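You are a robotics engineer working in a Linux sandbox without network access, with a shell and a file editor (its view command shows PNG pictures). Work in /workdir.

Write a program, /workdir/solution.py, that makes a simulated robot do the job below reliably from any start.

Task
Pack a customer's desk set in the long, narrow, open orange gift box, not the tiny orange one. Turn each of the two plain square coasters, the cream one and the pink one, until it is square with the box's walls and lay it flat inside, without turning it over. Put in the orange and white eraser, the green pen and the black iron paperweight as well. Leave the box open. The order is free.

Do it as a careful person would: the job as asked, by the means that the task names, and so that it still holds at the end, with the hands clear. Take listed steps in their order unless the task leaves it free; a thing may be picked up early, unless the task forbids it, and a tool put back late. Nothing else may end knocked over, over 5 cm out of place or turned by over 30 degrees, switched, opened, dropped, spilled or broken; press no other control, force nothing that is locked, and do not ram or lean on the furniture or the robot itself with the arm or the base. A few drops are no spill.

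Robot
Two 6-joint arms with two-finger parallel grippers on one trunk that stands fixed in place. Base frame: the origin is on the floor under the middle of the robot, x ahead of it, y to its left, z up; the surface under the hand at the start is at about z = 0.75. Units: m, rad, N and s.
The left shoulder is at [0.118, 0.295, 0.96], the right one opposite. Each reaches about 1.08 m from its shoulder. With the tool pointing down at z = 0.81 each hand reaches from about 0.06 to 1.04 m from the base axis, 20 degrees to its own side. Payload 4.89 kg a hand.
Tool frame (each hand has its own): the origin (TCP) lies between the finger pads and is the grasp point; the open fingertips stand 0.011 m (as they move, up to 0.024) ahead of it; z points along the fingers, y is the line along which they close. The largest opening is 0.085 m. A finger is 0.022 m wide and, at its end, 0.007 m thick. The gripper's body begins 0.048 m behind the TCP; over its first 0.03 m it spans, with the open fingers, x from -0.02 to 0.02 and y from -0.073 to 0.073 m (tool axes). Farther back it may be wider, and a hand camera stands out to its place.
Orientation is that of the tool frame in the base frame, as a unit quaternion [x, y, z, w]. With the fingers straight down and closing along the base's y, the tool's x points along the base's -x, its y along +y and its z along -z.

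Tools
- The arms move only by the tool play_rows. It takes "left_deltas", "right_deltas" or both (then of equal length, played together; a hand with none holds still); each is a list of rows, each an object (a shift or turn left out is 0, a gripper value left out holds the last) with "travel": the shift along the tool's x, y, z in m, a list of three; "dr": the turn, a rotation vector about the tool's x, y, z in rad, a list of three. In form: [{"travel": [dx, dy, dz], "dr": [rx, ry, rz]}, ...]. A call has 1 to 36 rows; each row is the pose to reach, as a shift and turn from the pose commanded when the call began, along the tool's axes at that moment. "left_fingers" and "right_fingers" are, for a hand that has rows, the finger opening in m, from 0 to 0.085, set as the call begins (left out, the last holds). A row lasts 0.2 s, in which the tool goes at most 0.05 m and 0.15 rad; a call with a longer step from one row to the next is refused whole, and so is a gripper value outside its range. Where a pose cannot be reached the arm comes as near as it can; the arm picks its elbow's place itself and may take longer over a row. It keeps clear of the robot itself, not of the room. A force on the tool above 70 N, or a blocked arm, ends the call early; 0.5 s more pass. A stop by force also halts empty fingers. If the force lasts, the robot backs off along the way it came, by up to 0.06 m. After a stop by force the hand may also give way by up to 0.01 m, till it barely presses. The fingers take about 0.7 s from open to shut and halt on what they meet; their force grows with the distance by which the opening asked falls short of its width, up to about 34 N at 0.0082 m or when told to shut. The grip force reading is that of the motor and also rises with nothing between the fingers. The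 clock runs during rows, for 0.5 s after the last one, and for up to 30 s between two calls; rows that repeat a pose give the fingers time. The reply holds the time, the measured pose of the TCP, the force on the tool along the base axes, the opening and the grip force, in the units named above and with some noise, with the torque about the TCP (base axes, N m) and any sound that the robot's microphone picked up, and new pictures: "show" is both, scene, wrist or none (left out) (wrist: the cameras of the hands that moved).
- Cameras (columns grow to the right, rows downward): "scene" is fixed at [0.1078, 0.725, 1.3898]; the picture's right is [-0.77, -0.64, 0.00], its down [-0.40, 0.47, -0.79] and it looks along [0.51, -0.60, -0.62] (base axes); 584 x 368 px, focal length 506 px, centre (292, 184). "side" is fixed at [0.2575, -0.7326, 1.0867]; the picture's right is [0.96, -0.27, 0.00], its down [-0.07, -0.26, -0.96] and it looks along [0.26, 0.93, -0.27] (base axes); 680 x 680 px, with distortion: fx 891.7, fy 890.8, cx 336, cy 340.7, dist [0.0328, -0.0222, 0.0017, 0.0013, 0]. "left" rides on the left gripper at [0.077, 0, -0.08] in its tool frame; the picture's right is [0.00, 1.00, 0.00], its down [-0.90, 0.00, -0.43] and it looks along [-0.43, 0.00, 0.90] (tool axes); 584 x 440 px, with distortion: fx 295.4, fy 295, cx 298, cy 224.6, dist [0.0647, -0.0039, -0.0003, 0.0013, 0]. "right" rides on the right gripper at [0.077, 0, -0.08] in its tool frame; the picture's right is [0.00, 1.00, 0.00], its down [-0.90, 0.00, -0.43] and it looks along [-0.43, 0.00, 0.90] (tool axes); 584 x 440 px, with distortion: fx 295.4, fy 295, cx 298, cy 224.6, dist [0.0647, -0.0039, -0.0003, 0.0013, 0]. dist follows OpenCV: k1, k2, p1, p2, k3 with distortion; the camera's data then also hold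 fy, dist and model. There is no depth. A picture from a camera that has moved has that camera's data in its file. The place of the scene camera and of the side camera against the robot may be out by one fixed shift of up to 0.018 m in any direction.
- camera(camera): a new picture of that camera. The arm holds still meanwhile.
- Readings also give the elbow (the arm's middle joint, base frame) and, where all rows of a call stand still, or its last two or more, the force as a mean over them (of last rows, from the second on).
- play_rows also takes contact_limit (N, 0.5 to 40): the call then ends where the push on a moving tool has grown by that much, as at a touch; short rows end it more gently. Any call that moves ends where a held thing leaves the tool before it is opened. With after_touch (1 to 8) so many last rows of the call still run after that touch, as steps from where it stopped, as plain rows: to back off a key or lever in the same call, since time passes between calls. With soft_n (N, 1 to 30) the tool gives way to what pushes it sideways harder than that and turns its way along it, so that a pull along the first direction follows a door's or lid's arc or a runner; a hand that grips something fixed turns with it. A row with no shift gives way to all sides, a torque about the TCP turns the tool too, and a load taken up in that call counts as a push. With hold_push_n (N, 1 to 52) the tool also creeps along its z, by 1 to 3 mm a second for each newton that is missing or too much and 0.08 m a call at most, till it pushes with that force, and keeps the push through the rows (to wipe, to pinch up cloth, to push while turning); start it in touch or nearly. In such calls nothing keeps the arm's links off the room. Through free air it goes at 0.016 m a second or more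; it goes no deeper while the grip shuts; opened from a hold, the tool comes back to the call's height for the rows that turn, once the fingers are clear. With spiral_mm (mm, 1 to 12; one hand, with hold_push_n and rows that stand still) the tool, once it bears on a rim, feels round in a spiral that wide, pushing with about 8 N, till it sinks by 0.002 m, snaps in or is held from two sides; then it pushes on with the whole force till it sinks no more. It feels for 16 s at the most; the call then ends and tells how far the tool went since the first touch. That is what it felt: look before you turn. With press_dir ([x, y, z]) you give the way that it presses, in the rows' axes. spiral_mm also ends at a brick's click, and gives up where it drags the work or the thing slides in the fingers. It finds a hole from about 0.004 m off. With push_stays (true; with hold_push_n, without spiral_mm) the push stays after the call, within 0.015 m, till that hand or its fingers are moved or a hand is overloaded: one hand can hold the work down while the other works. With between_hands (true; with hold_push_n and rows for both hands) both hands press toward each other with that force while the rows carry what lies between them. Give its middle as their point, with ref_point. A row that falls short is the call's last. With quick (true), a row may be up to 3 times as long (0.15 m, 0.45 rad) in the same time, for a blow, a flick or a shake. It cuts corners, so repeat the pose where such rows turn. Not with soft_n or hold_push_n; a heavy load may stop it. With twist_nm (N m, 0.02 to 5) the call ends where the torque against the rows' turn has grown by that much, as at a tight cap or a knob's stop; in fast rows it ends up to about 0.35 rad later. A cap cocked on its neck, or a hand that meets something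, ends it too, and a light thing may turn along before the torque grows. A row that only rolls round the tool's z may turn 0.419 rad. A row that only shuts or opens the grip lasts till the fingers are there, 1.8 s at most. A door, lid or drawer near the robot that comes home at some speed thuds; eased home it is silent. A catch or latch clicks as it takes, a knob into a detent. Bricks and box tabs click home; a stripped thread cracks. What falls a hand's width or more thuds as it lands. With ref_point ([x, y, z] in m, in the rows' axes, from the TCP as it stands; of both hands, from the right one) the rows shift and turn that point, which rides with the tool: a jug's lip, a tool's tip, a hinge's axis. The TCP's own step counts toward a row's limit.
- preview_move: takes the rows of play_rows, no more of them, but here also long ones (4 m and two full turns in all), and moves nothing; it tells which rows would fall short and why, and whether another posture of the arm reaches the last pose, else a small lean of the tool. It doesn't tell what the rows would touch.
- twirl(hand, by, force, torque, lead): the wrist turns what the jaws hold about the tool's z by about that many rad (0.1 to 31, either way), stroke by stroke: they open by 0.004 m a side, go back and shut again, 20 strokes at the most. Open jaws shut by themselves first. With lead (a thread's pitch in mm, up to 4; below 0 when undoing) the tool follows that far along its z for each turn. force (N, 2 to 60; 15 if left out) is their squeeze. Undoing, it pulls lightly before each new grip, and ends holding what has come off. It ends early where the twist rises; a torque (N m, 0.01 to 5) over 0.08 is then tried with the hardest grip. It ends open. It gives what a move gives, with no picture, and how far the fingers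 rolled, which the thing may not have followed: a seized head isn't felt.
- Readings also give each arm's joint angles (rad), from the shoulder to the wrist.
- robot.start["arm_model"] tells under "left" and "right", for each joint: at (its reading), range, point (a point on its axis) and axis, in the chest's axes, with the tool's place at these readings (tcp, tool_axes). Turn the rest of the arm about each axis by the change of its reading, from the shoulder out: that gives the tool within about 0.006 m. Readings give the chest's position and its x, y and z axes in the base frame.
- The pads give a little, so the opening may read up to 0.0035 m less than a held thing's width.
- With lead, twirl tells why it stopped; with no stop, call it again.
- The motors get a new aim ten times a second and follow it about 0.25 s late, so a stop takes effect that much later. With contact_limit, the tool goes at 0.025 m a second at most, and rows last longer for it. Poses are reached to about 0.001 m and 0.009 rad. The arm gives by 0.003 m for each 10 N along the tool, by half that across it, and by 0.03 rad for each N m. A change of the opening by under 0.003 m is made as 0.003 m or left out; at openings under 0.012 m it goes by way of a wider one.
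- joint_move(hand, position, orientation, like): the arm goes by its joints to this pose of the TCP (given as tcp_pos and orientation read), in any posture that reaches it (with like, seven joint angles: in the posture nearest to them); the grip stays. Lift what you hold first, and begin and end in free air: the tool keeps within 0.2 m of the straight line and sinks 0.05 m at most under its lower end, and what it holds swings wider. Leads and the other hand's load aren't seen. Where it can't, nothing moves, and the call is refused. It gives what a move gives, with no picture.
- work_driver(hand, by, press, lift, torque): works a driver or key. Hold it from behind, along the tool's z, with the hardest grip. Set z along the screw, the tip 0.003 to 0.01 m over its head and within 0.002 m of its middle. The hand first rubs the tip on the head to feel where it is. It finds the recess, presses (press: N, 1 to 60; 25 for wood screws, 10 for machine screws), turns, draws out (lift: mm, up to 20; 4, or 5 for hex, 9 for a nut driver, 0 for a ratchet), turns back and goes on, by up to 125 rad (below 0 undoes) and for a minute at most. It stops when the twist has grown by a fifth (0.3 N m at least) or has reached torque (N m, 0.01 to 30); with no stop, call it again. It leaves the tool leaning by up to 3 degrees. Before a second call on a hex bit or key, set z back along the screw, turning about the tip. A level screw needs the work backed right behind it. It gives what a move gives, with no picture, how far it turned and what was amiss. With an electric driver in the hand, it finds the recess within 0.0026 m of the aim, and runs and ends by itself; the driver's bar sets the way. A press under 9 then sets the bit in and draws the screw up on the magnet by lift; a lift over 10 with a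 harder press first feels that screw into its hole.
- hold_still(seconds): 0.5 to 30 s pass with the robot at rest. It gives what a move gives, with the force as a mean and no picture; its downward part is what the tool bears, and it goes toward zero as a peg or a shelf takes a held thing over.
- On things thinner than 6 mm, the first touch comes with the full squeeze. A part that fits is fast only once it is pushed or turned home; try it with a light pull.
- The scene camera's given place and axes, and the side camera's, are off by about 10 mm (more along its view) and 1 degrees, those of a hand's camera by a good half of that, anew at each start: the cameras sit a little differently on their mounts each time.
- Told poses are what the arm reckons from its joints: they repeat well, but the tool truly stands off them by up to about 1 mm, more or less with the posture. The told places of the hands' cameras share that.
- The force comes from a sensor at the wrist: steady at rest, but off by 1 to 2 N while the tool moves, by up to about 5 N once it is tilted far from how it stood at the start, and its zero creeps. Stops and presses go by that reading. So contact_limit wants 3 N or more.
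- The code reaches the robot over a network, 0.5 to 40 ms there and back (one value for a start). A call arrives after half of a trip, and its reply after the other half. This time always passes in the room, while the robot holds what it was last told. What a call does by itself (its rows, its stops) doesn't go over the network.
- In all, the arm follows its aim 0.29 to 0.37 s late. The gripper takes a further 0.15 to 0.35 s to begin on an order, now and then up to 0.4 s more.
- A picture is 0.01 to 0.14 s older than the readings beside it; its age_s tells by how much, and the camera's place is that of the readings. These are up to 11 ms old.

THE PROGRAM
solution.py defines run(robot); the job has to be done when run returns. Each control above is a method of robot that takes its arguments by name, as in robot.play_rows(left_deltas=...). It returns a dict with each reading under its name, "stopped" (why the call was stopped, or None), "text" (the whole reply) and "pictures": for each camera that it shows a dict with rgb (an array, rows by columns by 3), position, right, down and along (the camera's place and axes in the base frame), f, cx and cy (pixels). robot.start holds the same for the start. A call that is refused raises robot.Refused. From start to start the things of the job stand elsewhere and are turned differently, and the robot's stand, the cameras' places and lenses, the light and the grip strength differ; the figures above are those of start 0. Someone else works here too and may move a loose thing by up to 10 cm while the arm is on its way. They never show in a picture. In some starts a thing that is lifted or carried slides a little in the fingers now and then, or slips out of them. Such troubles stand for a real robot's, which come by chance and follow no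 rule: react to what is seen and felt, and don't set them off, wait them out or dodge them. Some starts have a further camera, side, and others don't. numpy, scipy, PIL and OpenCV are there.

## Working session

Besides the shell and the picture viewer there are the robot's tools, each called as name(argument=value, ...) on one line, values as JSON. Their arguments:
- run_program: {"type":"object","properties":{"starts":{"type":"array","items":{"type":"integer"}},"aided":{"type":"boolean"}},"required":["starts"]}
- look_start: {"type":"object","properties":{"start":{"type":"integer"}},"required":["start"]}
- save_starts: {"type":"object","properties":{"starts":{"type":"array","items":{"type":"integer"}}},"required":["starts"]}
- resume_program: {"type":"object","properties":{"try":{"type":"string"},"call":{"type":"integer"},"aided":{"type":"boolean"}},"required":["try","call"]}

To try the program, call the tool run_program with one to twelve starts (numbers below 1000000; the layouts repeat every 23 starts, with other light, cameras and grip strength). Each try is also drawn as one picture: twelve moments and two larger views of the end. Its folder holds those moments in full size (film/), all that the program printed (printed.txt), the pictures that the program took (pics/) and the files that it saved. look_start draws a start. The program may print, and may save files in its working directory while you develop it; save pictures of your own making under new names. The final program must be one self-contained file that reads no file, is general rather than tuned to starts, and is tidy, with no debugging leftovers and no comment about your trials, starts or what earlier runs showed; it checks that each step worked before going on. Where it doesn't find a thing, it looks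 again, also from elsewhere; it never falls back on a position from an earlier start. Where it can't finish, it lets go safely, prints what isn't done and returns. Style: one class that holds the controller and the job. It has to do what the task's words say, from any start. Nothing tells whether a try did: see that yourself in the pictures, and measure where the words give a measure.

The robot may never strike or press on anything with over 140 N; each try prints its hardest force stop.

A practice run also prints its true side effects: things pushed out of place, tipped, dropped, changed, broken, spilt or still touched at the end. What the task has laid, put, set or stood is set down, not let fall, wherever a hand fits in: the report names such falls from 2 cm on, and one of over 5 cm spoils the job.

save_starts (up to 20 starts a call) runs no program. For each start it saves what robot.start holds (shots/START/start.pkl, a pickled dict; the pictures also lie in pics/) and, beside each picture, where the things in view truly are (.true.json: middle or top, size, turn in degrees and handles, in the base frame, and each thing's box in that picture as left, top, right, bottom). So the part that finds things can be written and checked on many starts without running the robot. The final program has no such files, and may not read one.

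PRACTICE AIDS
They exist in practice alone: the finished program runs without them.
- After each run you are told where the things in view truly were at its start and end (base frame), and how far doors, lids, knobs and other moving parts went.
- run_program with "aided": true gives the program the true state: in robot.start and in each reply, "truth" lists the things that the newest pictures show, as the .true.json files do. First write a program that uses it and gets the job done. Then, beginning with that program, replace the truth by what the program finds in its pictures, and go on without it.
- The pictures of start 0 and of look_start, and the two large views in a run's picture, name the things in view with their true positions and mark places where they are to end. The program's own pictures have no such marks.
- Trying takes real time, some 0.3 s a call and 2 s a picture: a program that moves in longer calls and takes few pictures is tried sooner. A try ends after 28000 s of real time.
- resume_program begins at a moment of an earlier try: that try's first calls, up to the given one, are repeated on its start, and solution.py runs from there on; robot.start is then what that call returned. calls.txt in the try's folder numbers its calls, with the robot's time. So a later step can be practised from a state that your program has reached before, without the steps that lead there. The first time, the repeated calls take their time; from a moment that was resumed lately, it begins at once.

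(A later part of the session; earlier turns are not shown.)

run_program(starts=[124,125,126,127,128,129,130,131,132,133,134,135])

```text
start 124: the program ran to its end; ended at 433 s after 226 calls; force stops 0; side effects: none; picture: runs/041_start124/film.png
truly, at the start (base frame, m): cream pulp coaster middle [0.529, -0.127, 0.751], turned 15.0 degrees; small persimmon gift box top [0.549, -0.33, 0.753], turned -119.0 degrees; pink pulp coaster middle [0.591, 0.028, 0.751], turned 120.0 degrees; pen middle [0.773, 0.122, 0.755], turned -170.0 degrees; eraser middle [0.482, 0.359, 0.756], turned 62.0 degrees; iron paperweight middle [0.815, 0.227, 0.77], turned -118.0 degrees; orange trinket box lid middle [0.758, -0.273, 0.857], turned -88.0 degrees; fern letter envelope pack middle [0.926, -0.105, 1.162], turned -90.0 degrees; blossom letter envelope pack middle [0.927, -0.091, 0.967], turned -90.0 degrees; grass greeting card pack middle [0.635, 0.31, 0.753], turned -91.0 degrees; orange trinket box middle [0.832, -0.27, 0.841], turned -88.0 degrees; large persimmon gift box lid middle [0.79, -0.305, 0.794], turned -89.0 degrees; small persimmon gift box middle [0.549, -0.33, 0.778], turned -119.0 degrees; lozenge postcard pack middle [0.929, -0.332, 1.054], turned -90.0 degrees; scroll letter envelope pack middle [0.927, 0.205, 1.162], turned -90.0 degrees; lozenge letter envelope pack middle [0.927, 0.217, 0.967], turned -90.0 degrees
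truly, at the end (base frame, m): cream pulp coaster middle [0.572, -0.288, 0.756], turned 61.0 degrees; small persimmon gift box top [0.549, -0.33, 0.753], turned -119.0 degrees; pink pulp coaster middle [0.572, -0.29, 0.754], turned 152.0 degrees; pen middle [0.548, -0.33, 0.762], turned 93.0 degrees; eraser middle [0.574, -0.289, 0.763], turned -75.0 degrees; iron paperweight middle [0.51, -0.376, 0.773], turned -178.0 degrees; small black vine gift box lid middle [0.558, -0.74, 0.787], turned -92.0 degrees; black trinket box lid middle [0.687, -0.732, 0.861], turned -89.0 degrees; small black vine gift box middle [0.558, -0.74, 0.778], turned -92.0 degrees; wave greeting card pack middle [0.532, 0.56, 0.753], turned -90.0 degrees; fern greeting card pack middle [0.53, 0.8, 0.753], turned -90.0 degrees; blossom greeting card pack middle [0.632, 0.6, 0.753], turned -87.0 degrees; small persimmon gift box lid middle [0.65, -0.53, 0.772], turned 0.0 degrees
truly, parts that move: twelfth counter door turns from 0 (shut) to 100 (open) degrees: 0 at the start, 0 to 0 on the way, 0 at the end; thirteenth counter door turns from 0 (shut) to 100 (open) degrees: 0 at the start, 0 to 0 on the way, 0 at the end; eleventh counter door turns from 0 (shut) to 100 (open) degrees: 0 at the start, 0 to 0 on the way, 0 at the end
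The desk set is packed.

start 125: the program ran to its end; ended at 462 s after 234 calls; force stops 0; side effects: none; picture: runs/041_start125/film.png
truly, at the start (base frame, m): cream pulp coaster middle [0.554, -0.044, 0.751], turned 101.0 degrees; small persimmon gift box top [0.562, -0.241, 0.753], turned -47.0 degrees; pink pulp coaster middle [0.607, 0.124, 0.751], turned -56.0 degrees; pen middle [0.683, 0.237, 0.755], turned -146.0 degrees; eraser middle [0.51, 0.379, 0.756], turned 159.0 degrees; iron paperweight middle [0.805, 0.29, 0.77], turned -126.0 degrees; grass greeting card pack middle [0.635, 0.41, 0.753], turned -91.0 degrees; orange trinket box lid middle [0.758, -0.173, 0.857], turned -88.0 degrees; small persimmon gift box middle [0.562, -0.241, 0.778], turned -47.0 degrees; vine greeting card pack middle [0.75, 0.47, 0.753], turned -88.0 degrees; scroll letter envelope pack middle [0.927, 0.478, 0.967], turned -90.0 degrees; large persimmon gift box lid middle [0.79, -0.205, 0.794], turned -89.0 degrees; wave greeting card pack middle [0.532, 0.66, 0.753], turned -90.0 degrees; orange trinket box middle [0.832, -0.17, 0.841], turned -88.0 degrees; lozenge letter envelope pack middle [0.927, 0.317, 0.967], turned -90.0 degrees; large persimmon gift box middle [0.79, -0.205, 0.784], turned -89.0 degrees
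truly, at the end (base frame, m): cream pulp coaster middle [0.529, -0.206, 0.754], turned -137.0 degrees; pink pulp coaster middle [0.53, -0.207, 0.756], turned 43.0 degrees; pen middle [0.561, -0.242, 0.761], turned 165.0 degrees; eraser middle [0.53, -0.204, 0.763], turned 177.0 degrees; iron paperweight middle [0.592, -0.292, 0.773], turned 155.0 degrees; small black vine gift box lid middle [0.558, -0.64, 0.787], turned -92.0 degrees; small black vine gift box middle [0.558, -0.64, 0.778], turned -92.0 degrees; black trinket box lid middle [0.687, -0.632, 0.861], turned -89.0 degrees; wave greeting card pack middle [0.532, 0.66, 0.753], turned -90.0 degrees; blossom greeting card pack middle [0.632, 0.7, 0.753], turned -87.0 degrees; large black vine gift box lid middle [0.725, -0.66, 0.795], turned -89.0 degrees; fern greeting card pack middle [0.53, 0.9, 0.753], turned -90.0 degrees
truly, parts that move: twelfth counter door turns from 0 (shut) to 100 (open) degrees: 0 at the start, 0 to 0 on the way, 0 at the end; eleventh counter door turns from 0 (shut) to 100 (open) degrees: 0 at the start, 0 to 0 on the way, 0 at the end
pen: the pen is gone from the fingers
The desk set is packed.

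start 126: the program ran to its end; ended at 447 s after 235 calls; force stops 0; side effects: none; picture: runs/041_start126/film.png
truly, at the start (base frame, m): cream pulp coaster middle [0.589, -0.024, 0.751], turned -97.0 degrees; small persimmon gift box top [0.612, -0.233, 0.753], turned 113.0 degrees; pink pulp coaster middle [0.567, 0.098, 0.751], turned -161.0 degrees; pen middle [0.589, 0.214, 0.755], turned -22.0 degrees; eraser middle [0.558, 0.383, 0.756], turned 154.0 degrees; iron paperweight middle [0.89, 0.262, 0.77], turned 68.0 degrees; grass greeting card pack middle [0.685, 0.36, 0.753], turned -91.0 degrees; wave greeting card pack middle [0.582, 0.61, 0.753], turned -90.0 degrees; small persimmon gift box middle [0.612, -0.233, 0.778], turned 113.0 degrees; blossom greeting card pack middle [0.682, 0.65, 0.753], turned -87.0 degrees; vine greeting card pack middle [0.8, 0.42, 0.753], turned -88.0 degrees; orange trinket box lid middle [0.808, -0.223, 0.857], turned -88.0 degrees; scroll letter envelope pack middle [0.977, 0.428, 0.967], turned -90.0 degrees; grass letter envelope pack middle [0.979, 0.588, 0.967], turned -90.0 degrees; grass letter envelope pack middle [0.977, 0.417, 1.163], turned -90.0 degrees; large persimmon gift box lid middle [0.84, -0.255, 0.794], turned -89.0 degrees
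truly, at the end (base frame, m): cream pulp coaster middle [0.594, -0.19, 0.756], turned 23.0 degrees; small persimmon gift box top [0.612, -0.233, 0.753], turned 113.0 degrees; pink pulp coaster middle [0.594, -0.189, 0.754], turned -67.0 degrees; pen middle [0.612, -0.239, 0.761], turned -35.0 degrees; eraser middle [0.596, -0.189, 0.763], turned 157.0 degrees; iron paperweight middle [0.623, -0.293, 0.773], turned 60.0 degrees; small black vine gift box lid middle [0.608, -0.69, 0.787], turned -92.0 degrees; small black vine gift box middle [0.608, -0.69, 0.778], turned -92.0 degrees; wave greeting card pack middle [0.582, 0.61, 0.753], turned -90.0 degrees; black trinket box lid middle [0.737, -0.682, 0.861], turned -89.0 degrees; fern greeting card pack middle [0.58, 0.85, 0.753], turned -90.0 degrees; blossom greeting card pack middle [0.682, 0.65, 0.753], turned -87.0 degrees
truly, parts that move: twelfth counter door turns from 0 (shut) to 100 (open) degrees: 0 at the start, 0 to 0 on the way, 0 at the end; eleventh counter door turns from 0 (shut) to 100 (open) degrees: 0 at the start, 0 to 0 on the way, 0 at the end
coaster: the coaster is gone from the fingers
The desk set is packed.

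start 127: the program ran to its end; ended at 614 s after 313 calls; force stops 0; side effects: none; picture: runs/041_start127/film.png
truly, at the start (base frame, m): cream pulp coaster middle [0.488, -0.109, 0.751], turned 75.0 degrees; small persimmon gift box top [0.506, -0.312, 0.753], turned 27.0 degrees; pink pulp coaster middle [0.526, 0.108, 0.751], turned -160.0 degrees; pen middle [0.807, 0.273, 0.755], turned -90.0 degrees; eraser middle [0.456, 0.266, 0.756], turned 69.0 degrees; iron paperweight middle [0.558, 0.003, 0.77], turned -130.0 degrees; orange trinket box lid middle [0.708, -0.273, 0.857], turned -88.0 degrees; scroll letter envelope pack middle [0.877, 0.378, 0.967], turned -90.0 degrees; blossom letter envelope pack middle [0.877, -0.091, 0.967], turned -90.0 degrees; orange trinket box middle [0.782, -0.27, 0.841], turned -88.0 degrees; lozenge letter envelope pack middle [0.877, 0.217, 0.967], turned -90.0 degrees; fern letter envelope pack middle [0.876, -0.105, 1.162], turned -90.0 degrees; grass greeting card pack middle [0.585, 0.31, 0.753], turned -91.0 degrees; large persimmon gift box lid middle [0.74, -0.305, 0.794], turned -89.0 degrees; scroll letter envelope pack middle [0.877, 0.205, 1.162], turned -90.0 degrees; vine greeting card pack middle [0.7, 0.37, 0.753], turned -88.0 degrees
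truly, at the end (base frame, m): cream pulp coaster middle [0.551, -0.29, 0.754], turned 117.0 degrees; small persimmon gift box top [0.507, -0.312, 0.753], turned 27.0 degrees; pink pulp coaster middle [0.549, -0.291, 0.756], turned -153.0 degrees; pen middle [0.5, -0.318, 0.76], turned -121.0 degrees; eraser middle [0.55, -0.294, 0.763], turned 71.0 degrees; iron paperweight middle [0.447, -0.328, 0.773], turned -50.0 degrees; small black vine gift box lid middle [0.508, -0.74, 0.787], turned -92.0 degrees; black trinket box lid middle [0.637, -0.732, 0.861], turned -89.0 degrees; small black vine gift box middle [0.508, -0.74, 0.778], turned -92.0 degrees; wave greeting card pack middle [0.482, 0.56, 0.753], turned -90.0 degrees; fern greeting card pack middle [0.48, 0.8, 0.753], turned -90.0 degrees; blossom greeting card pack middle [0.582, 0.6, 0.753], turned -87.0 degrees; small persimmon gift box lid middle [0.6, -0.53, 0.772], turned 0.0 degrees; large black vine gift box lid middle [0.675, -0.76, 0.795], turned -89.0 degrees; black trinket box middle [0.72, -0.73, 0.845], turned -89.0 degrees; large black vine gift box middle [0.675, -0.76, 0.785], turned -89.0 degrees
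truly, parts that move: twelfth counter door turns from 0 (shut) to 100 (open) degrees: 0 at the start, 0 to 0 on the way, 0 at the end; eleventh counter door turns from 0 (shut) to 100 (open) degrees: 0 at the start, 0 to 0 on the way, 0 at the end
coaster: the coaster is gone from the fingers
paperweight: the paperweight is gone from the fingers
paperweight: the paperweight is gone from the fingers
paperweight: the paperweight is gone from the fingers
The desk set is packed.

start 128: the program ran to its end; ended at 377 s after 196 calls; force stops 0; side effects: none; picture: runs/041_start128/film.png
truly, at the start (base frame, m): cream pulp coaster middle [0.553, -0.028, 0.751], turned 1.0 degrees; small persimmon gift box top [0.599, -0.293, 0.753], turned -82.0 degrees; pink pulp coaster middle [0.497, 0.068, 0.751], turned -84.0 degrees; pen middle [0.515, 0.176, 0.755], turned -5.0 degrees; eraser middle [0.756, 0.269, 0.756], turned -52.0 degrees; iron paperweight middle [0.866, 0.189, 0.77], turned 16.0 degrees; grass greeting card pack middle [0.635, 0.36, 0.753], turned -91.0 degrees; orange trinket box lid middle [0.758, -0.223, 0.857], turned -88.0 degrees; small persimmon gift box middle [0.599, -0.293, 0.778], turned -82.0 degrees; vine greeting card pack middle [0.75, 0.42, 0.753], turned -88.0 degrees; wave greeting card pack middle [0.532, 0.61, 0.753], turned -90.0 degrees; large persimmon gift box lid middle [0.79, -0.255, 0.794], turned -89.0 degrees; orange trinket box middle [0.832, -0.22, 0.841], turned -88.0 degrees; fern letter envelope pack middle [0.926, -0.055, 1.162], turned -90.0 degrees; lozenge postcard pack middle [0.929, -0.282, 1.054], turned -90.0 degrees; large persimmon gift box middle [0.79, -0.255, 0.784], turned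 -89.0 degrees
truly, at the end (base frame, m): cream pulp coaster middle [0.594, -0.247, 0.756], turned 98.0 degrees; small persimmon gift box top [0.599, -0.293, 0.753], turned -82.0 degrees; pink pulp coaster middle [0.594, -0.246, 0.754], turned 8.0 degrees; pen middle [0.598, -0.299, 0.761], turned -50.0 degrees; eraser middle [0.593, -0.245, 0.763], turned -38.0 degrees; iron paperweight middle [0.595, -0.353, 0.773], turned -6.0 degrees; small black vine gift box lid middle [0.558, -0.69, 0.787], turned -92.0 degrees; black trinket box lid middle [0.687, -0.682, 0.861], turned -89.0 degrees; small black vine gift box middle [0.558, -0.69, 0.778], turned -92.0 degrees; wave greeting card pack middle [0.532, 0.61, 0.753], turned -90.0 degrees; blossom greeting card pack middle [0.632, 0.65, 0.753], turned -87.0 degrees; fern greeting card pack middle [0.53, 0.85, 0.753], turned -90.0 degrees; small persimmon gift box lid middle [0.65, -0.48, 0.772], turned 0.0 degrees; large black vine gift box lid middle [0.725, -0.71, 0.795], turned -89.0 degrees
truly, parts that move: twelfth counter door turns from 0 (shut) to 100 (open) degrees: 0 at the start, 0 to 0 on the way, 0 at the end; eleventh counter door turns from 0 (shut) to 100 (open) degrees: 0 at the start, 0 to 0 on the way, 0 at the end
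The desk set is packed.

start 129: the program ran to its end; ended at 347 s after 180 calls; force stops 0; side effects: none; picture: runs/041_start129/film.png
truly, at the start (base frame, m): cream pulp coaster middle [0.51, -0.172, 0.751], turned 163.0 degrees; small persimmon gift box top [0.587, -0.358, 0.753], turned 89.0 degrees; pink pulp coaster middle [0.501, -0.008, 0.751], turned 91.0 degrees; pen middle [0.596, 0.099, 0.755], turned 168.0 degrees; eraser middle [0.496, 0.263, 0.756], turned -112.0 degrees; iron paperweight middle [0.837, 0.188, 0.77], turned -16.0 degrees; orange trinket box lid middle [0.758, -0.323, 0.857], turned -88.0 degrees; large persimmon gift box lid middle [0.79, -0.355, 0.794], turned -89.0 degrees; orange trinket box middle [0.832, -0.32, 0.841], turned -88.0 degrees; small persimmon gift box middle [0.587, -0.358, 0.778], turned 89.0 degrees; large persimmon gift box middle [0.79, -0.355, 0.784], turned -89.0 degrees; lozenge postcard pack middle [0.929, -0.382, 1.054], turned -90.0 degrees; grass greeting card pack middle [0.635, 0.26, 0.753], turned -91.0 degrees; lozenge letter envelope pack middle [0.927, 0.167, 0.967], turned -90.0 degrees; scroll letter envelope pack middle [0.927, 0.328, 0.967], turned -90.0 degrees; scroll letter envelope pack middle [0.927, 0.155, 1.162], turned -90.0 degrees
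truly, at the end (base frame, m): cream pulp coaster middle [0.589, -0.313, 0.756], turned -91.0 degrees; small persimmon gift box top [0.587, -0.358, 0.753], turned 89.0 degrees; pink pulp coaster middle [0.589, -0.312, 0.754], turned 179.0 degrees; pen middle [0.586, -0.359, 0.762], turned 121.0 degrees; eraser middle [0.59, -0.31, 0.763], turned 133.0 degrees; iron paperweight middle [0.575, -0.417, 0.773], turned -47.0 degrees; small black vine gift box lid middle [0.558, -0.79, 0.787], turned -92.0 degrees; fern greeting card pack middle [0.53, 0.75, 0.753], turned -90.0 degrees; black trinket box lid middle [0.687, -0.782, 0.861], turned -89.0 degrees; small black vine gift box middle [0.558, -0.79, 0.778], turned -92.0 degrees; wave greeting card pack middle [0.532, 0.51, 0.753], turned -90.0 degrees; small persimmon gift box lid middle [0.65, -0.58, 0.772], turned 0.0 degrees; blossom greeting card pack middle [0.632, 0.55, 0.753], turned -87.0 degrees
truly, parts that move: twelfth counter door turns from 0 (shut) to 100 (open) degrees: 0 at the start, 0 to 0 on the way, 0 at the end; eleventh counter door turns from 0 (shut) to 100 (open) degrees: 0 at the start, 0 to 0 on the way, 0 at the end
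The desk set is packed.

start 130: the program ran to its end; ended at 447 s after 230 calls; force stops 0; side effects: none; picture: runs/041_start130/film.png
truly, at the start (base frame, m): cream pulp coaster middle [0.662, -0.136, 0.751], turned -104.0 degrees; small persimmon gift box top [0.592, -0.301, 0.753], turned 17.0 degrees; pink pulp coaster middle [0.609, 0.063, 0.751], turned -64.0 degrees; pen middle [0.877, 0.216, 0.755], turned 7.0 degrees; eraser middle [0.543, 0.296, 0.756], turned -17.0 degrees; iron paperweight middle [0.889, 0.141, 0.77], turned 26.0 degrees; grass greeting card pack middle [0.685, 0.31, 0.753], turned -91.0 degrees; small persimmon gift box middle [0.592, -0.301, 0.778], turned 17.0 degrees; orange trinket box lid middle [0.808, -0.273, 0.857], turned -88.0 degrees; vine greeting card pack middle [0.8, 0.37, 0.753], turned -88.0 degrees; wave greeting card pack middle [0.582, 0.56, 0.753], turned -90.0 degrees; scroll letter envelope pack middle [0.977, 0.378, 0.967], turned -90.0 degrees; blossom greeting card pack middle [0.682, 0.6, 0.753], turned -87.0 degrees; grass letter envelope pack middle [0.977, 0.367, 1.163], turned -90.0 degrees; large persimmon gift box lid middle [0.84, -0.305, 0.794], turned -89.0 degrees; orange trinket box middle [0.882, -0.27, 0.841], turned -88.0 degrees
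truly, at the end (base frame, m): cream pulp coaster middle [0.638, -0.288, 0.756], turned -73.0 degrees; small persimmon gift box top [0.592, -0.301, 0.753], turned 17.0 degrees; pink pulp coaster middle [0.638, -0.288, 0.754], turned -72.0 degrees; pen middle [0.588, -0.303, 0.761], turned 50.0 degrees; eraser middle [0.638, -0.289, 0.763], turned 61.0 degrees; iron paperweight middle [0.533, -0.306, 0.773], turned 74.0 degrees; small black vine gift box lid middle [0.608, -0.74, 0.787], turned -92.0 degrees; small black vine gift box middle [0.608, -0.74, 0.778], turned -92.0 degrees; wave greeting card pack middle [0.582, 0.56, 0.753], turned -90.0 degrees; black trinket box lid middle [0.737, -0.732, 0.861], turned -89.0 degrees; fern greeting card pack middle [0.58, 0.8, 0.753], turned -90.0 degrees
truly, parts that move: twelfth counter door turns from 0 (shut) to 100 (open) degrees: 0 at the start, 0 to 0 on the way, 0 at the end; thirteenth counter door turns from 0 (shut) to 100 (open) degrees: 0 at the start, 0 to 0 on the way, 0 at the end; eleventh counter door turns from 0 (shut) to 100 (open) degrees: 0 at the start, 0 to 0 on the way, 0 at the end
The desk set is packed.

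start 131: the program ran to its end; ended at 459 s after 241 calls; force stops 0; side effects: none; picture: runs/041_start131/film.png
truly, at the start (base frame, m): cream pulp coaster middle [0.565, -0.009, 0.751], turned 173.0 degrees; small persimmon gift box top [0.48, -0.191, 0.753], turned 62.0 degrees; pink pulp coaster middle [0.498, 0.12, 0.751], turned -174.0 degrees; pen middle [0.721, 0.277, 0.755], turned 51.0 degrees; eraser middle [0.442, 0.464, 0.756], turned -112.0 degrees; iron paperweight middle [0.817, 0.239, 0.77], turned -90.0 degrees; grass letter envelope pack middle [0.877, 0.467, 1.163], turned -90.0 degrees; scroll letter envelope pack middle [0.877, 0.478, 0.967], turned -90.0 degrees; orange trinket box lid middle [0.708, -0.173, 0.857], turned -88.0 degrees; vine letter envelope pack middle [0.879, 0.628, 1.163], turned -90.0 degrees; lozenge letter envelope pack middle [0.877, 0.317, 0.967], turned -90.0 degrees; scroll letter envelope pack middle [0.877, 0.305, 1.162], turned -90.0 degrees; grass letter envelope pack middle [0.879, 0.638, 0.967], turned -90.0 degrees; vine greeting card pack middle [0.7, 0.47, 0.753], turned -88.0 degrees; fern letter envelope pack middle [0.876, -0.005, 1.162], turned -90.0 degrees; grass greeting card pack middle [0.585, 0.41, 0.753], turned -91.0 degrees
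truly, at the end (base frame, m): cream pulp coaster middle [0.503, -0.149, 0.756], turned -118.0 degrees; small persimmon gift box top [0.48, -0.19, 0.753], turned 62.0 degrees; pink pulp coaster middle [0.502, -0.149, 0.754], turned -118.0 degrees; pen middle [0.476, -0.191, 0.761], turned -86.0 degrees; eraser middle [0.505, -0.147, 0.763], turned 105.0 degrees; iron paperweight middle [0.441, -0.236, 0.773], turned -149.0 degrees; small black vine gift box lid middle [0.508, -0.64, 0.787], turned -92.0 degrees; black trinket box lid middle [0.637, -0.632, 0.861], turned -89.0 degrees; small black vine gift box middle [0.508, -0.64, 0.778], turned -92.0 degrees; wave greeting card pack middle [0.482, 0.66, 0.753], turned -90.0 degrees; blossom greeting card pack middle [0.582, 0.7, 0.753], turned -87.0 degrees; large black vine gift box lid middle [0.675, -0.66, 0.795], turned -89.0 degrees; black trinket box middle [0.72, -0.63, 0.845], turned -89.0 degrees; large black vine gift box middle [0.675, -0.66, 0.785], turned -89.0 degrees; fern greeting card pack middle [0.48, 0.9, 0.753], turned -90.0 degrees; small persimmon gift box lid middle [0.6, -0.43, 0.772], turned 0.0 degrees
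truly, parts that move: twelfth counter door turns from 0 (shut) to 100 (open) degrees: 0 at the start, 0 to 0 on the way, 0 at the end; thirteenth counter door turns from 0 (shut) to 100 (open) degrees: 0 at the start, 0 to 0 on the way, 0 at the end
coaster: the coaster is gone from the fingers
The desk set is packed.

start 132: the program ran to its end; ended at 407 s after 208 calls; force stops 0; side effects: none; picture: runs/041_start132/film.png
truly, at the start (base frame, m): cream pulp coaster middle [0.584, -0.027, 0.751], turned 65.0 degrees; small persimmon gift box top [0.601, -0.218, 0.753], turned 97.0 degrees; pink pulp coaster middle [0.511, 0.146, 0.751], turned 39.0 degrees; pen middle [0.617, 0.24, 0.755], turned 162.0 degrees; eraser middle [0.547, 0.462, 0.756], turned -64.0 degrees; iron paperweight middle [0.865, 0.367, 0.77], turned -175.0 degrees; orange trinket box lid middle [0.758, -0.173, 0.857], turned -88.0 degrees; small persimmon gift box middle [0.601, -0.218, 0.778], turned 97.0 degrees; grass greeting card pack middle [0.635, 0.41, 0.753], turned -91.0 degrees; large persimmon gift box lid middle [0.79, -0.205, 0.794], turned -89.0 degrees; orange trinket box middle [0.832, -0.17, 0.841], turned -88.0 degrees; large persimmon gift box middle [0.79, -0.205, 0.784], turned -89.0 degrees; vine greeting card pack middle [0.75, 0.47, 0.753], turned -88.0 degrees; lozenge postcard pack middle [0.929, -0.232, 1.054], turned -90.0 degrees; blossom letter envelope pack middle [0.927, 0.009, 0.967], turned -90.0 degrees; lozenge letter envelope pack middle [0.927, 0.317, 0.967], turned -90.0 degrees
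truly, at the end (base frame, m): cream pulp coaster middle [0.596, -0.171, 0.754], turned -174.0 degrees; small persimmon gift box top [0.601, -0.218, 0.753], turned 97.0 degrees; pink pulp coaster middle [0.597, -0.172, 0.756], turned 96.0 degrees; pen middle [0.6, -0.22, 0.762], turned 129.0 degrees; eraser middle [0.598, -0.17, 0.763], turned -40.0 degrees; iron paperweight middle [0.596, -0.278, 0.773], turned -166.0 degrees; small black vine gift box lid middle [0.558, -0.64, 0.787], turned -92.0 degrees; wave greeting card pack middle [0.532, 0.66, 0.753], turned -90.0 degrees; small black vine gift box middle [0.558, -0.64, 0.778], turned -92.0 degrees; black trinket box lid middle [0.687, -0.632, 0.861], turned -89.0 degrees; blossom greeting card pack middle [0.632, 0.7, 0.753], turned -87.0 degrees; large black vine gift box lid middle [0.725, -0.66, 0.795], turned -89.0 degrees; fern greeting card pack middle [0.53, 0.9, 0.753], turned -90.0 degrees
truly, parts that move: twelfth counter door turns from 0 (shut) to 100 (open) degrees: 0 at the start, 0 to 0 on the way, 0 at the end; eleventh counter door turns from 0 (shut) to 100 (open) degrees: 0 at the start, 0 to 0 on the way, 0 at the end
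The desk set is packed.

start 133: the program ran to its end; ended at 387 s after 198 calls; force stops 0; side effects: none; picture: runs/041_start133/film.png
truly, at the start (base frame, m): cream pulp coaster middle [0.543, -0.02, 0.751], turned -51.0 degrees; small persimmon gift box top [0.557, -0.211, 0.753], turned -67.0 degrees; pink pulp coaster middle [0.59, 0.14, 0.751], turned -40.0 degrees; pen middle [0.485, 0.212, 0.755], turned -75.0 degrees; eraser middle [0.521, 0.396, 0.756], turned 178.0 degrees; iron paperweight middle [0.617, 0.253, 0.77], turned 126.0 degrees; orange trinket box lid middle [0.758, -0.173, 0.857], turned -88.0 degrees; grass greeting card pack middle [0.635, 0.41, 0.753], turned -91.0 degrees; small persimmon gift box middle [0.557, -0.211, 0.778], turned -67.0 degrees; fern letter envelope pack middle [0.926, -0.005, 1.162], turned -90.0 degrees; orange trinket box middle [0.832, -0.17, 0.841], turned -88.0 degrees; large persimmon gift box lid middle [0.79, -0.205, 0.794], turned -89.0 degrees; vine greeting card pack middle [0.75, 0.47, 0.753], turned -88.0 degrees; blossom letter envelope pack middle [0.927, 0.009, 0.967], turned -90.0 degrees; lozenge letter envelope pack middle [0.927, 0.317, 0.967], turned -90.0 degrees; scroll letter envelope pack middle [0.927, 0.478, 0.967], turned -90.0 degrees
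truly, at the end (base frame, m): cream pulp coaster middle [0.539, -0.166, 0.754], turned 23.0 degrees; small persimmon gift box top [0.557, -0.21, 0.753], turned -67.0 degrees; pink pulp coaster middle [0.539, -0.167, 0.756], turned 113.0 degrees; pen middle [0.556, -0.215, 0.761], turned -35.0 degrees; eraser middle [0.538, -0.165, 0.763], turned 156.0 degrees; iron paperweight middle [0.568, -0.27, 0.773], turned 28.0 degrees; small black vine gift box lid middle [0.558, -0.64, 0.787], turned -92.0 degrees; small black vine gift box middle [0.558, -0.64, 0.778], turned -92.0 degrees; black trinket box lid middle [0.687, -0.632, 0.861], turned -89.0 degrees; wave greeting card pack middle [0.532, 0.66, 0.753], turned -90.0 degrees; blossom greeting card pack middle [0.632, 0.7, 0.753], turned -87.0 degrees; large black vine gift box lid middle [0.725, -0.66, 0.795], turned -89.0 degrees; fern greeting card pack middle [0.53, 0.9, 0.753], turned -90.0 degrees
truly, parts that move: twelfth counter door turns from 0 (shut) to 100 (open) degrees: 0 at the start, 0 to 0 on the way, 0 at the end; eleventh counter door turns from 0 (shut) to 100 (open) degrees: 0 at the start, 0 to 0 on the way, 0 at the end
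The desk set is packed.

start 134: the program ran to its end; ended at 352 s after 182 calls; force stops 0; side effects: none; picture: runs/041_start134/film.png
truly, at the start (base frame, m): cream pulp coaster middle [0.596, -0.129, 0.751], turned 74.0 degrees; small persimmon gift box top [0.628, -0.324, 0.753], turned -105.0 degrees; pink pulp coaster middle [0.588, 0.036, 0.751], turned -156.0 degrees; pen middle [0.722, 0.158, 0.755], turned -153.0 degrees; eraser middle [0.525, 0.247, 0.756], turned 74.0 degrees; iron paperweight middle [0.821, 0.243, 0.77], turned -173.0 degrees; grass greeting card pack middle [0.685, 0.31, 0.753], turned -91.0 degrees; orange trinket box lid middle [0.808, -0.273, 0.857], turned -88.0 degrees; small persimmon gift box middle [0.628, -0.324, 0.778], turned -105.0 degrees; vine greeting card pack middle [0.8, 0.37, 0.753], turned -88.0 degrees; orange trinket box middle [0.882, -0.27, 0.841], turned -88.0 degrees; large persimmon gift box lid middle [0.84, -0.305, 0.794], turned -89.0 degrees; lozenge postcard pack middle [0.979, -0.332, 1.054], turned -90.0 degrees; fern letter envelope pack middle [0.976, -0.105, 1.162], turned -90.0 degrees; lozenge letter envelope pack middle [0.977, 0.217, 0.967], turned -90.0 degrees; blossom letter envelope pack middle [0.977, -0.091, 0.967], turned -90.0 degrees
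truly, at the end (base frame, m): cream pulp coaster middle [0.64, -0.278, 0.754], turned 165.0 degrees; small persimmon gift box top [0.628, -0.324, 0.753], turned -105.0 degrees; pink pulp coaster middle [0.641, -0.278, 0.756], turned -105.0 degrees; pen middle [0.627, -0.326, 0.761], turned 107.0 degrees; eraser middle [0.642, -0.278, 0.763], turned -61.0 degrees; iron paperweight middle [0.601, -0.378, 0.773], turned 170.0 degrees; small black vine gift box lid middle [0.608, -0.74, 0.787], turned -92.0 degrees; small black vine gift box middle [0.608, -0.74, 0.778], turned -92.0 degrees; wave greeting card pack middle [0.582, 0.56, 0.753], turned -90.0 degrees; black trinket box lid middle [0.737, -0.732, 0.861], turned -89.0 degrees
truly, parts that move: twelfth counter door turns from 0 (shut) to 100 (open) degrees: 0 at the start, 0 to 0 on the way, 0 at the end; eleventh counter door turns from 0 (shut) to 100 (open) degrees: 0 at the start, 0 to 0 on the way, 0 at the end
The desk set is packed.

start 135: the program ran to its end; ended at 389 s after 195 calls; force stops 0; side effects: none; picture: runs/041_start135/film.png
truly, at the start (base frame, m): cream pulp coaster middle [0.481, -0.08, 0.751], turned -74.0 degrees; small persimmon gift box top [0.517, -0.28, 0.753], turned 54.0 degrees; pink pulp coaster middle [0.556, 0.059, 0.751], turned 127.0 degrees; pen middle [0.435, 0.184, 0.755], turned 79.0 degrees; eraser middle [0.463, 0.423, 0.756], turned 143.0 degrees; iron paperweight middle [0.738, 0.2, 0.77], turned 139.0 degrees; grass greeting card pack middle [0.585, 0.31, 0.753], turned -91.0 degrees; orange trinket box lid middle [0.708, -0.273, 0.857], turned -88.0 degrees; fern letter envelope pack middle [0.876, -0.105, 1.162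], turned -90.0 degrees; blossom letter envelope pack middle [0.877, -0.091, 0.967], turned -90.0 degrees; lozenge letter envelope pack middle [0.879, 0.048, 1.163], turned -90.0 degrees; small persimmon gift box middle [0.517, -0.28, 0.778], turned 54.0 degrees; vine greeting card pack middle [0.7, 0.37, 0.753], turned -88.0 degrees; fern letter envelope pack middle [0.879, 0.061, 0.967], turned -90.0 degrees; wave greeting card pack middle [0.482, 0.56, 0.753], turned -90.0 degrees; lozenge greeting card pack middle [0.74, 0.0, 0.753], turned -89.0 degrees
truly, at the end (base frame, m): cream pulp coaster middle [0.545, -0.243, 0.754], turned -36.0 degrees; small persimmon gift box top [0.517, -0.28, 0.753], turned 54.0 degrees; pink pulp coaster middle [0.545, -0.243, 0.756], turned 144.0 degrees; pen middle [0.516, -0.284, 0.761], turned 86.0 degrees; eraser middle [0.548, -0.242, 0.763], turned 98.0 degrees; iron paperweight middle [0.473, -0.321, 0.773], turned 70.0 degrees; small black vine gift box lid middle [0.508, -0.74, 0.787], turned -92.0 degrees; black trinket box lid middle [0.637, -0.732, 0.861], turned -89.0 degrees; small black vine gift box middle [0.508, -0.74, 0.778], turned -92.0 degrees; wave greeting card pack middle [0.482, 0.56, 0.753], turned -90.0 degrees; fern greeting card pack middle [0.48, 0.8, 0.753], turned -90.0 degrees; small persimmon gift box lid middle [0.6, -0.53, 0.772], turned 0.0 degrees; blossom greeting card pack middle [0.582, 0.6, 0.753], turned -87.0 degrees; large black vine gift box lid middle [0.675, -0.76, 0.795], turned -89.0 degrees; black trinket box middle [0.72, -0.73, 0.845], turned -89.0 degrees; large black vine gift box middle [0.675, -0.76, 0.785], turned -89.0 degrees
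truly, parts that move: twelfth counter door turns from 0 (shut) to 100 (open) degrees: 0 at the start, 0 to 0 on the way, 0 at the end
The desk set is packed.
```

```bash
cd /workdir && cmp solution.py dev/sol_041.py && echo same && wc -l solution.py && ls runs | tail -15 && ls runs/041_start127 && grep -n "open(\|truth\|pickle\|imwrite" solution.py
```

```text
same
1311 solution.py
038_start60
039_start60
040_start60
041_start124
041_start125
041_start126
041_start127
041_start128
041_start129
041_start130
041_start131
041_start132
041_start133
041_start134
041_start135
calls.txt
film
film.png
pics
printed.txt
solution.py
```

```bash
cd /workdir && for s in 125 126 127 131; do echo "== $s"; cat runs/041_start$s/printed.txt; done
```

```text
== 125
pen: the pen is gone from the fingers
The desk set is packed.
== 126
coaster: the coaster is gone from the fingers
The desk set is packed.
== 127
coaster: the coaster is gone from the fingers
paperweight: the paperweight is gone from the fingers
paperweight: the paperweight is gone from the fingers
paperweight: the paperweight is gone from the fingers
The desk set is packed.
== 131
coaster: the coaster is gone from the fingers
The desk set is packed.
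```

View /workdir/runs/041_start127/film.png

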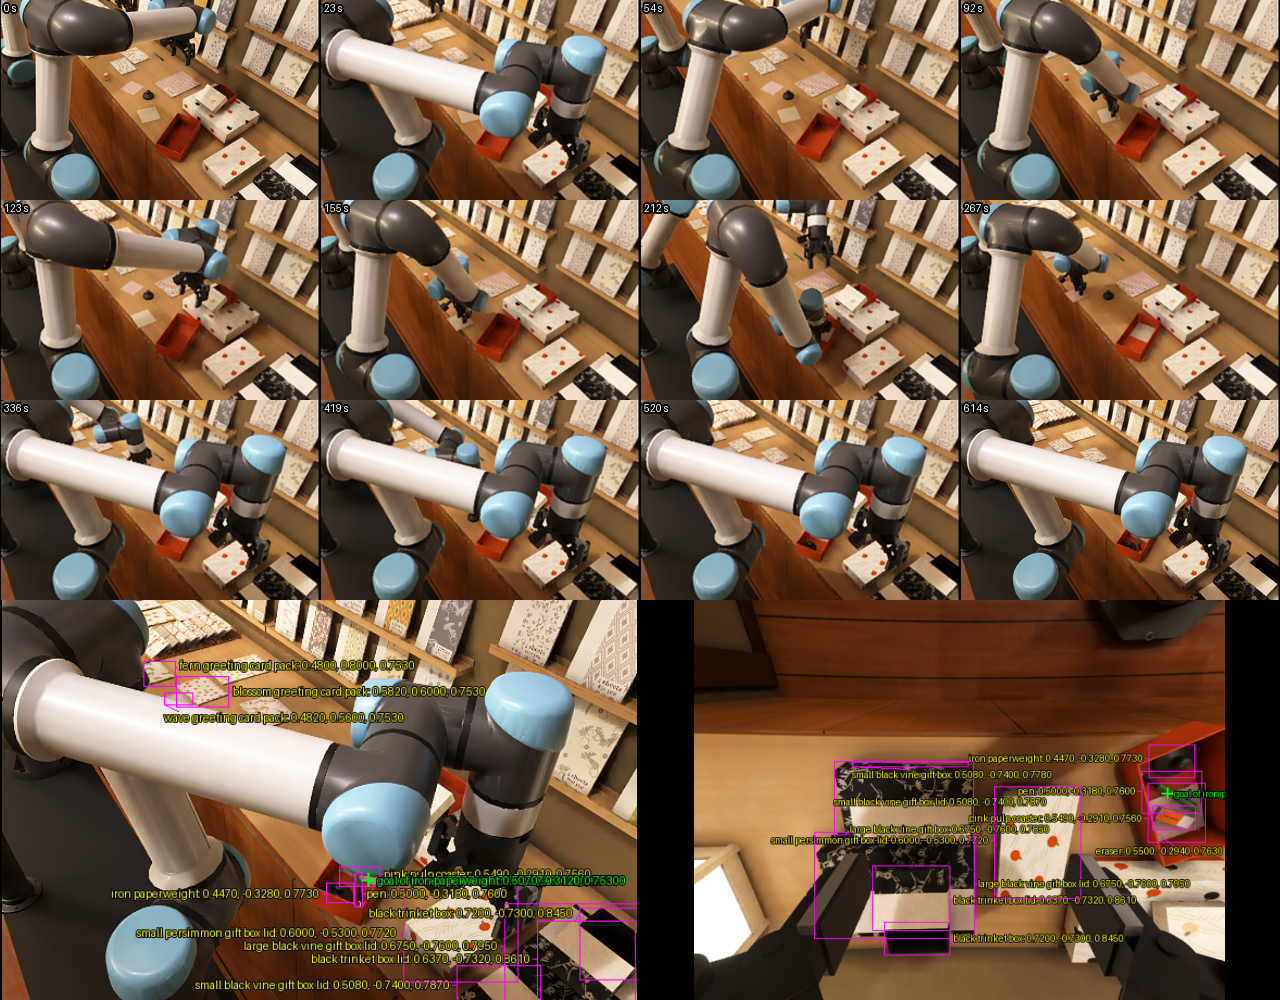

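View /workdir/runs/041_start126/film.png

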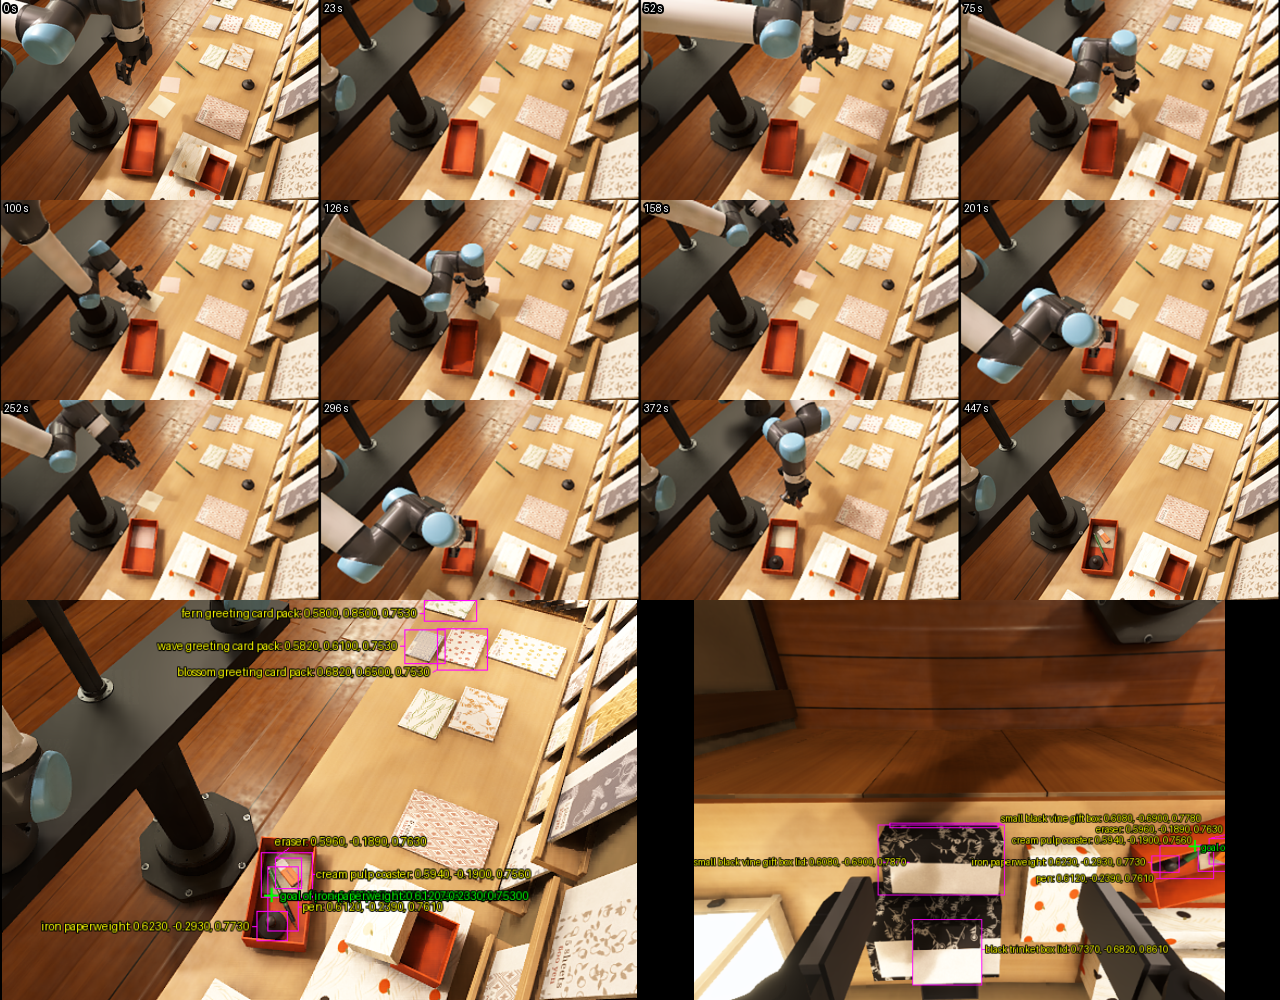

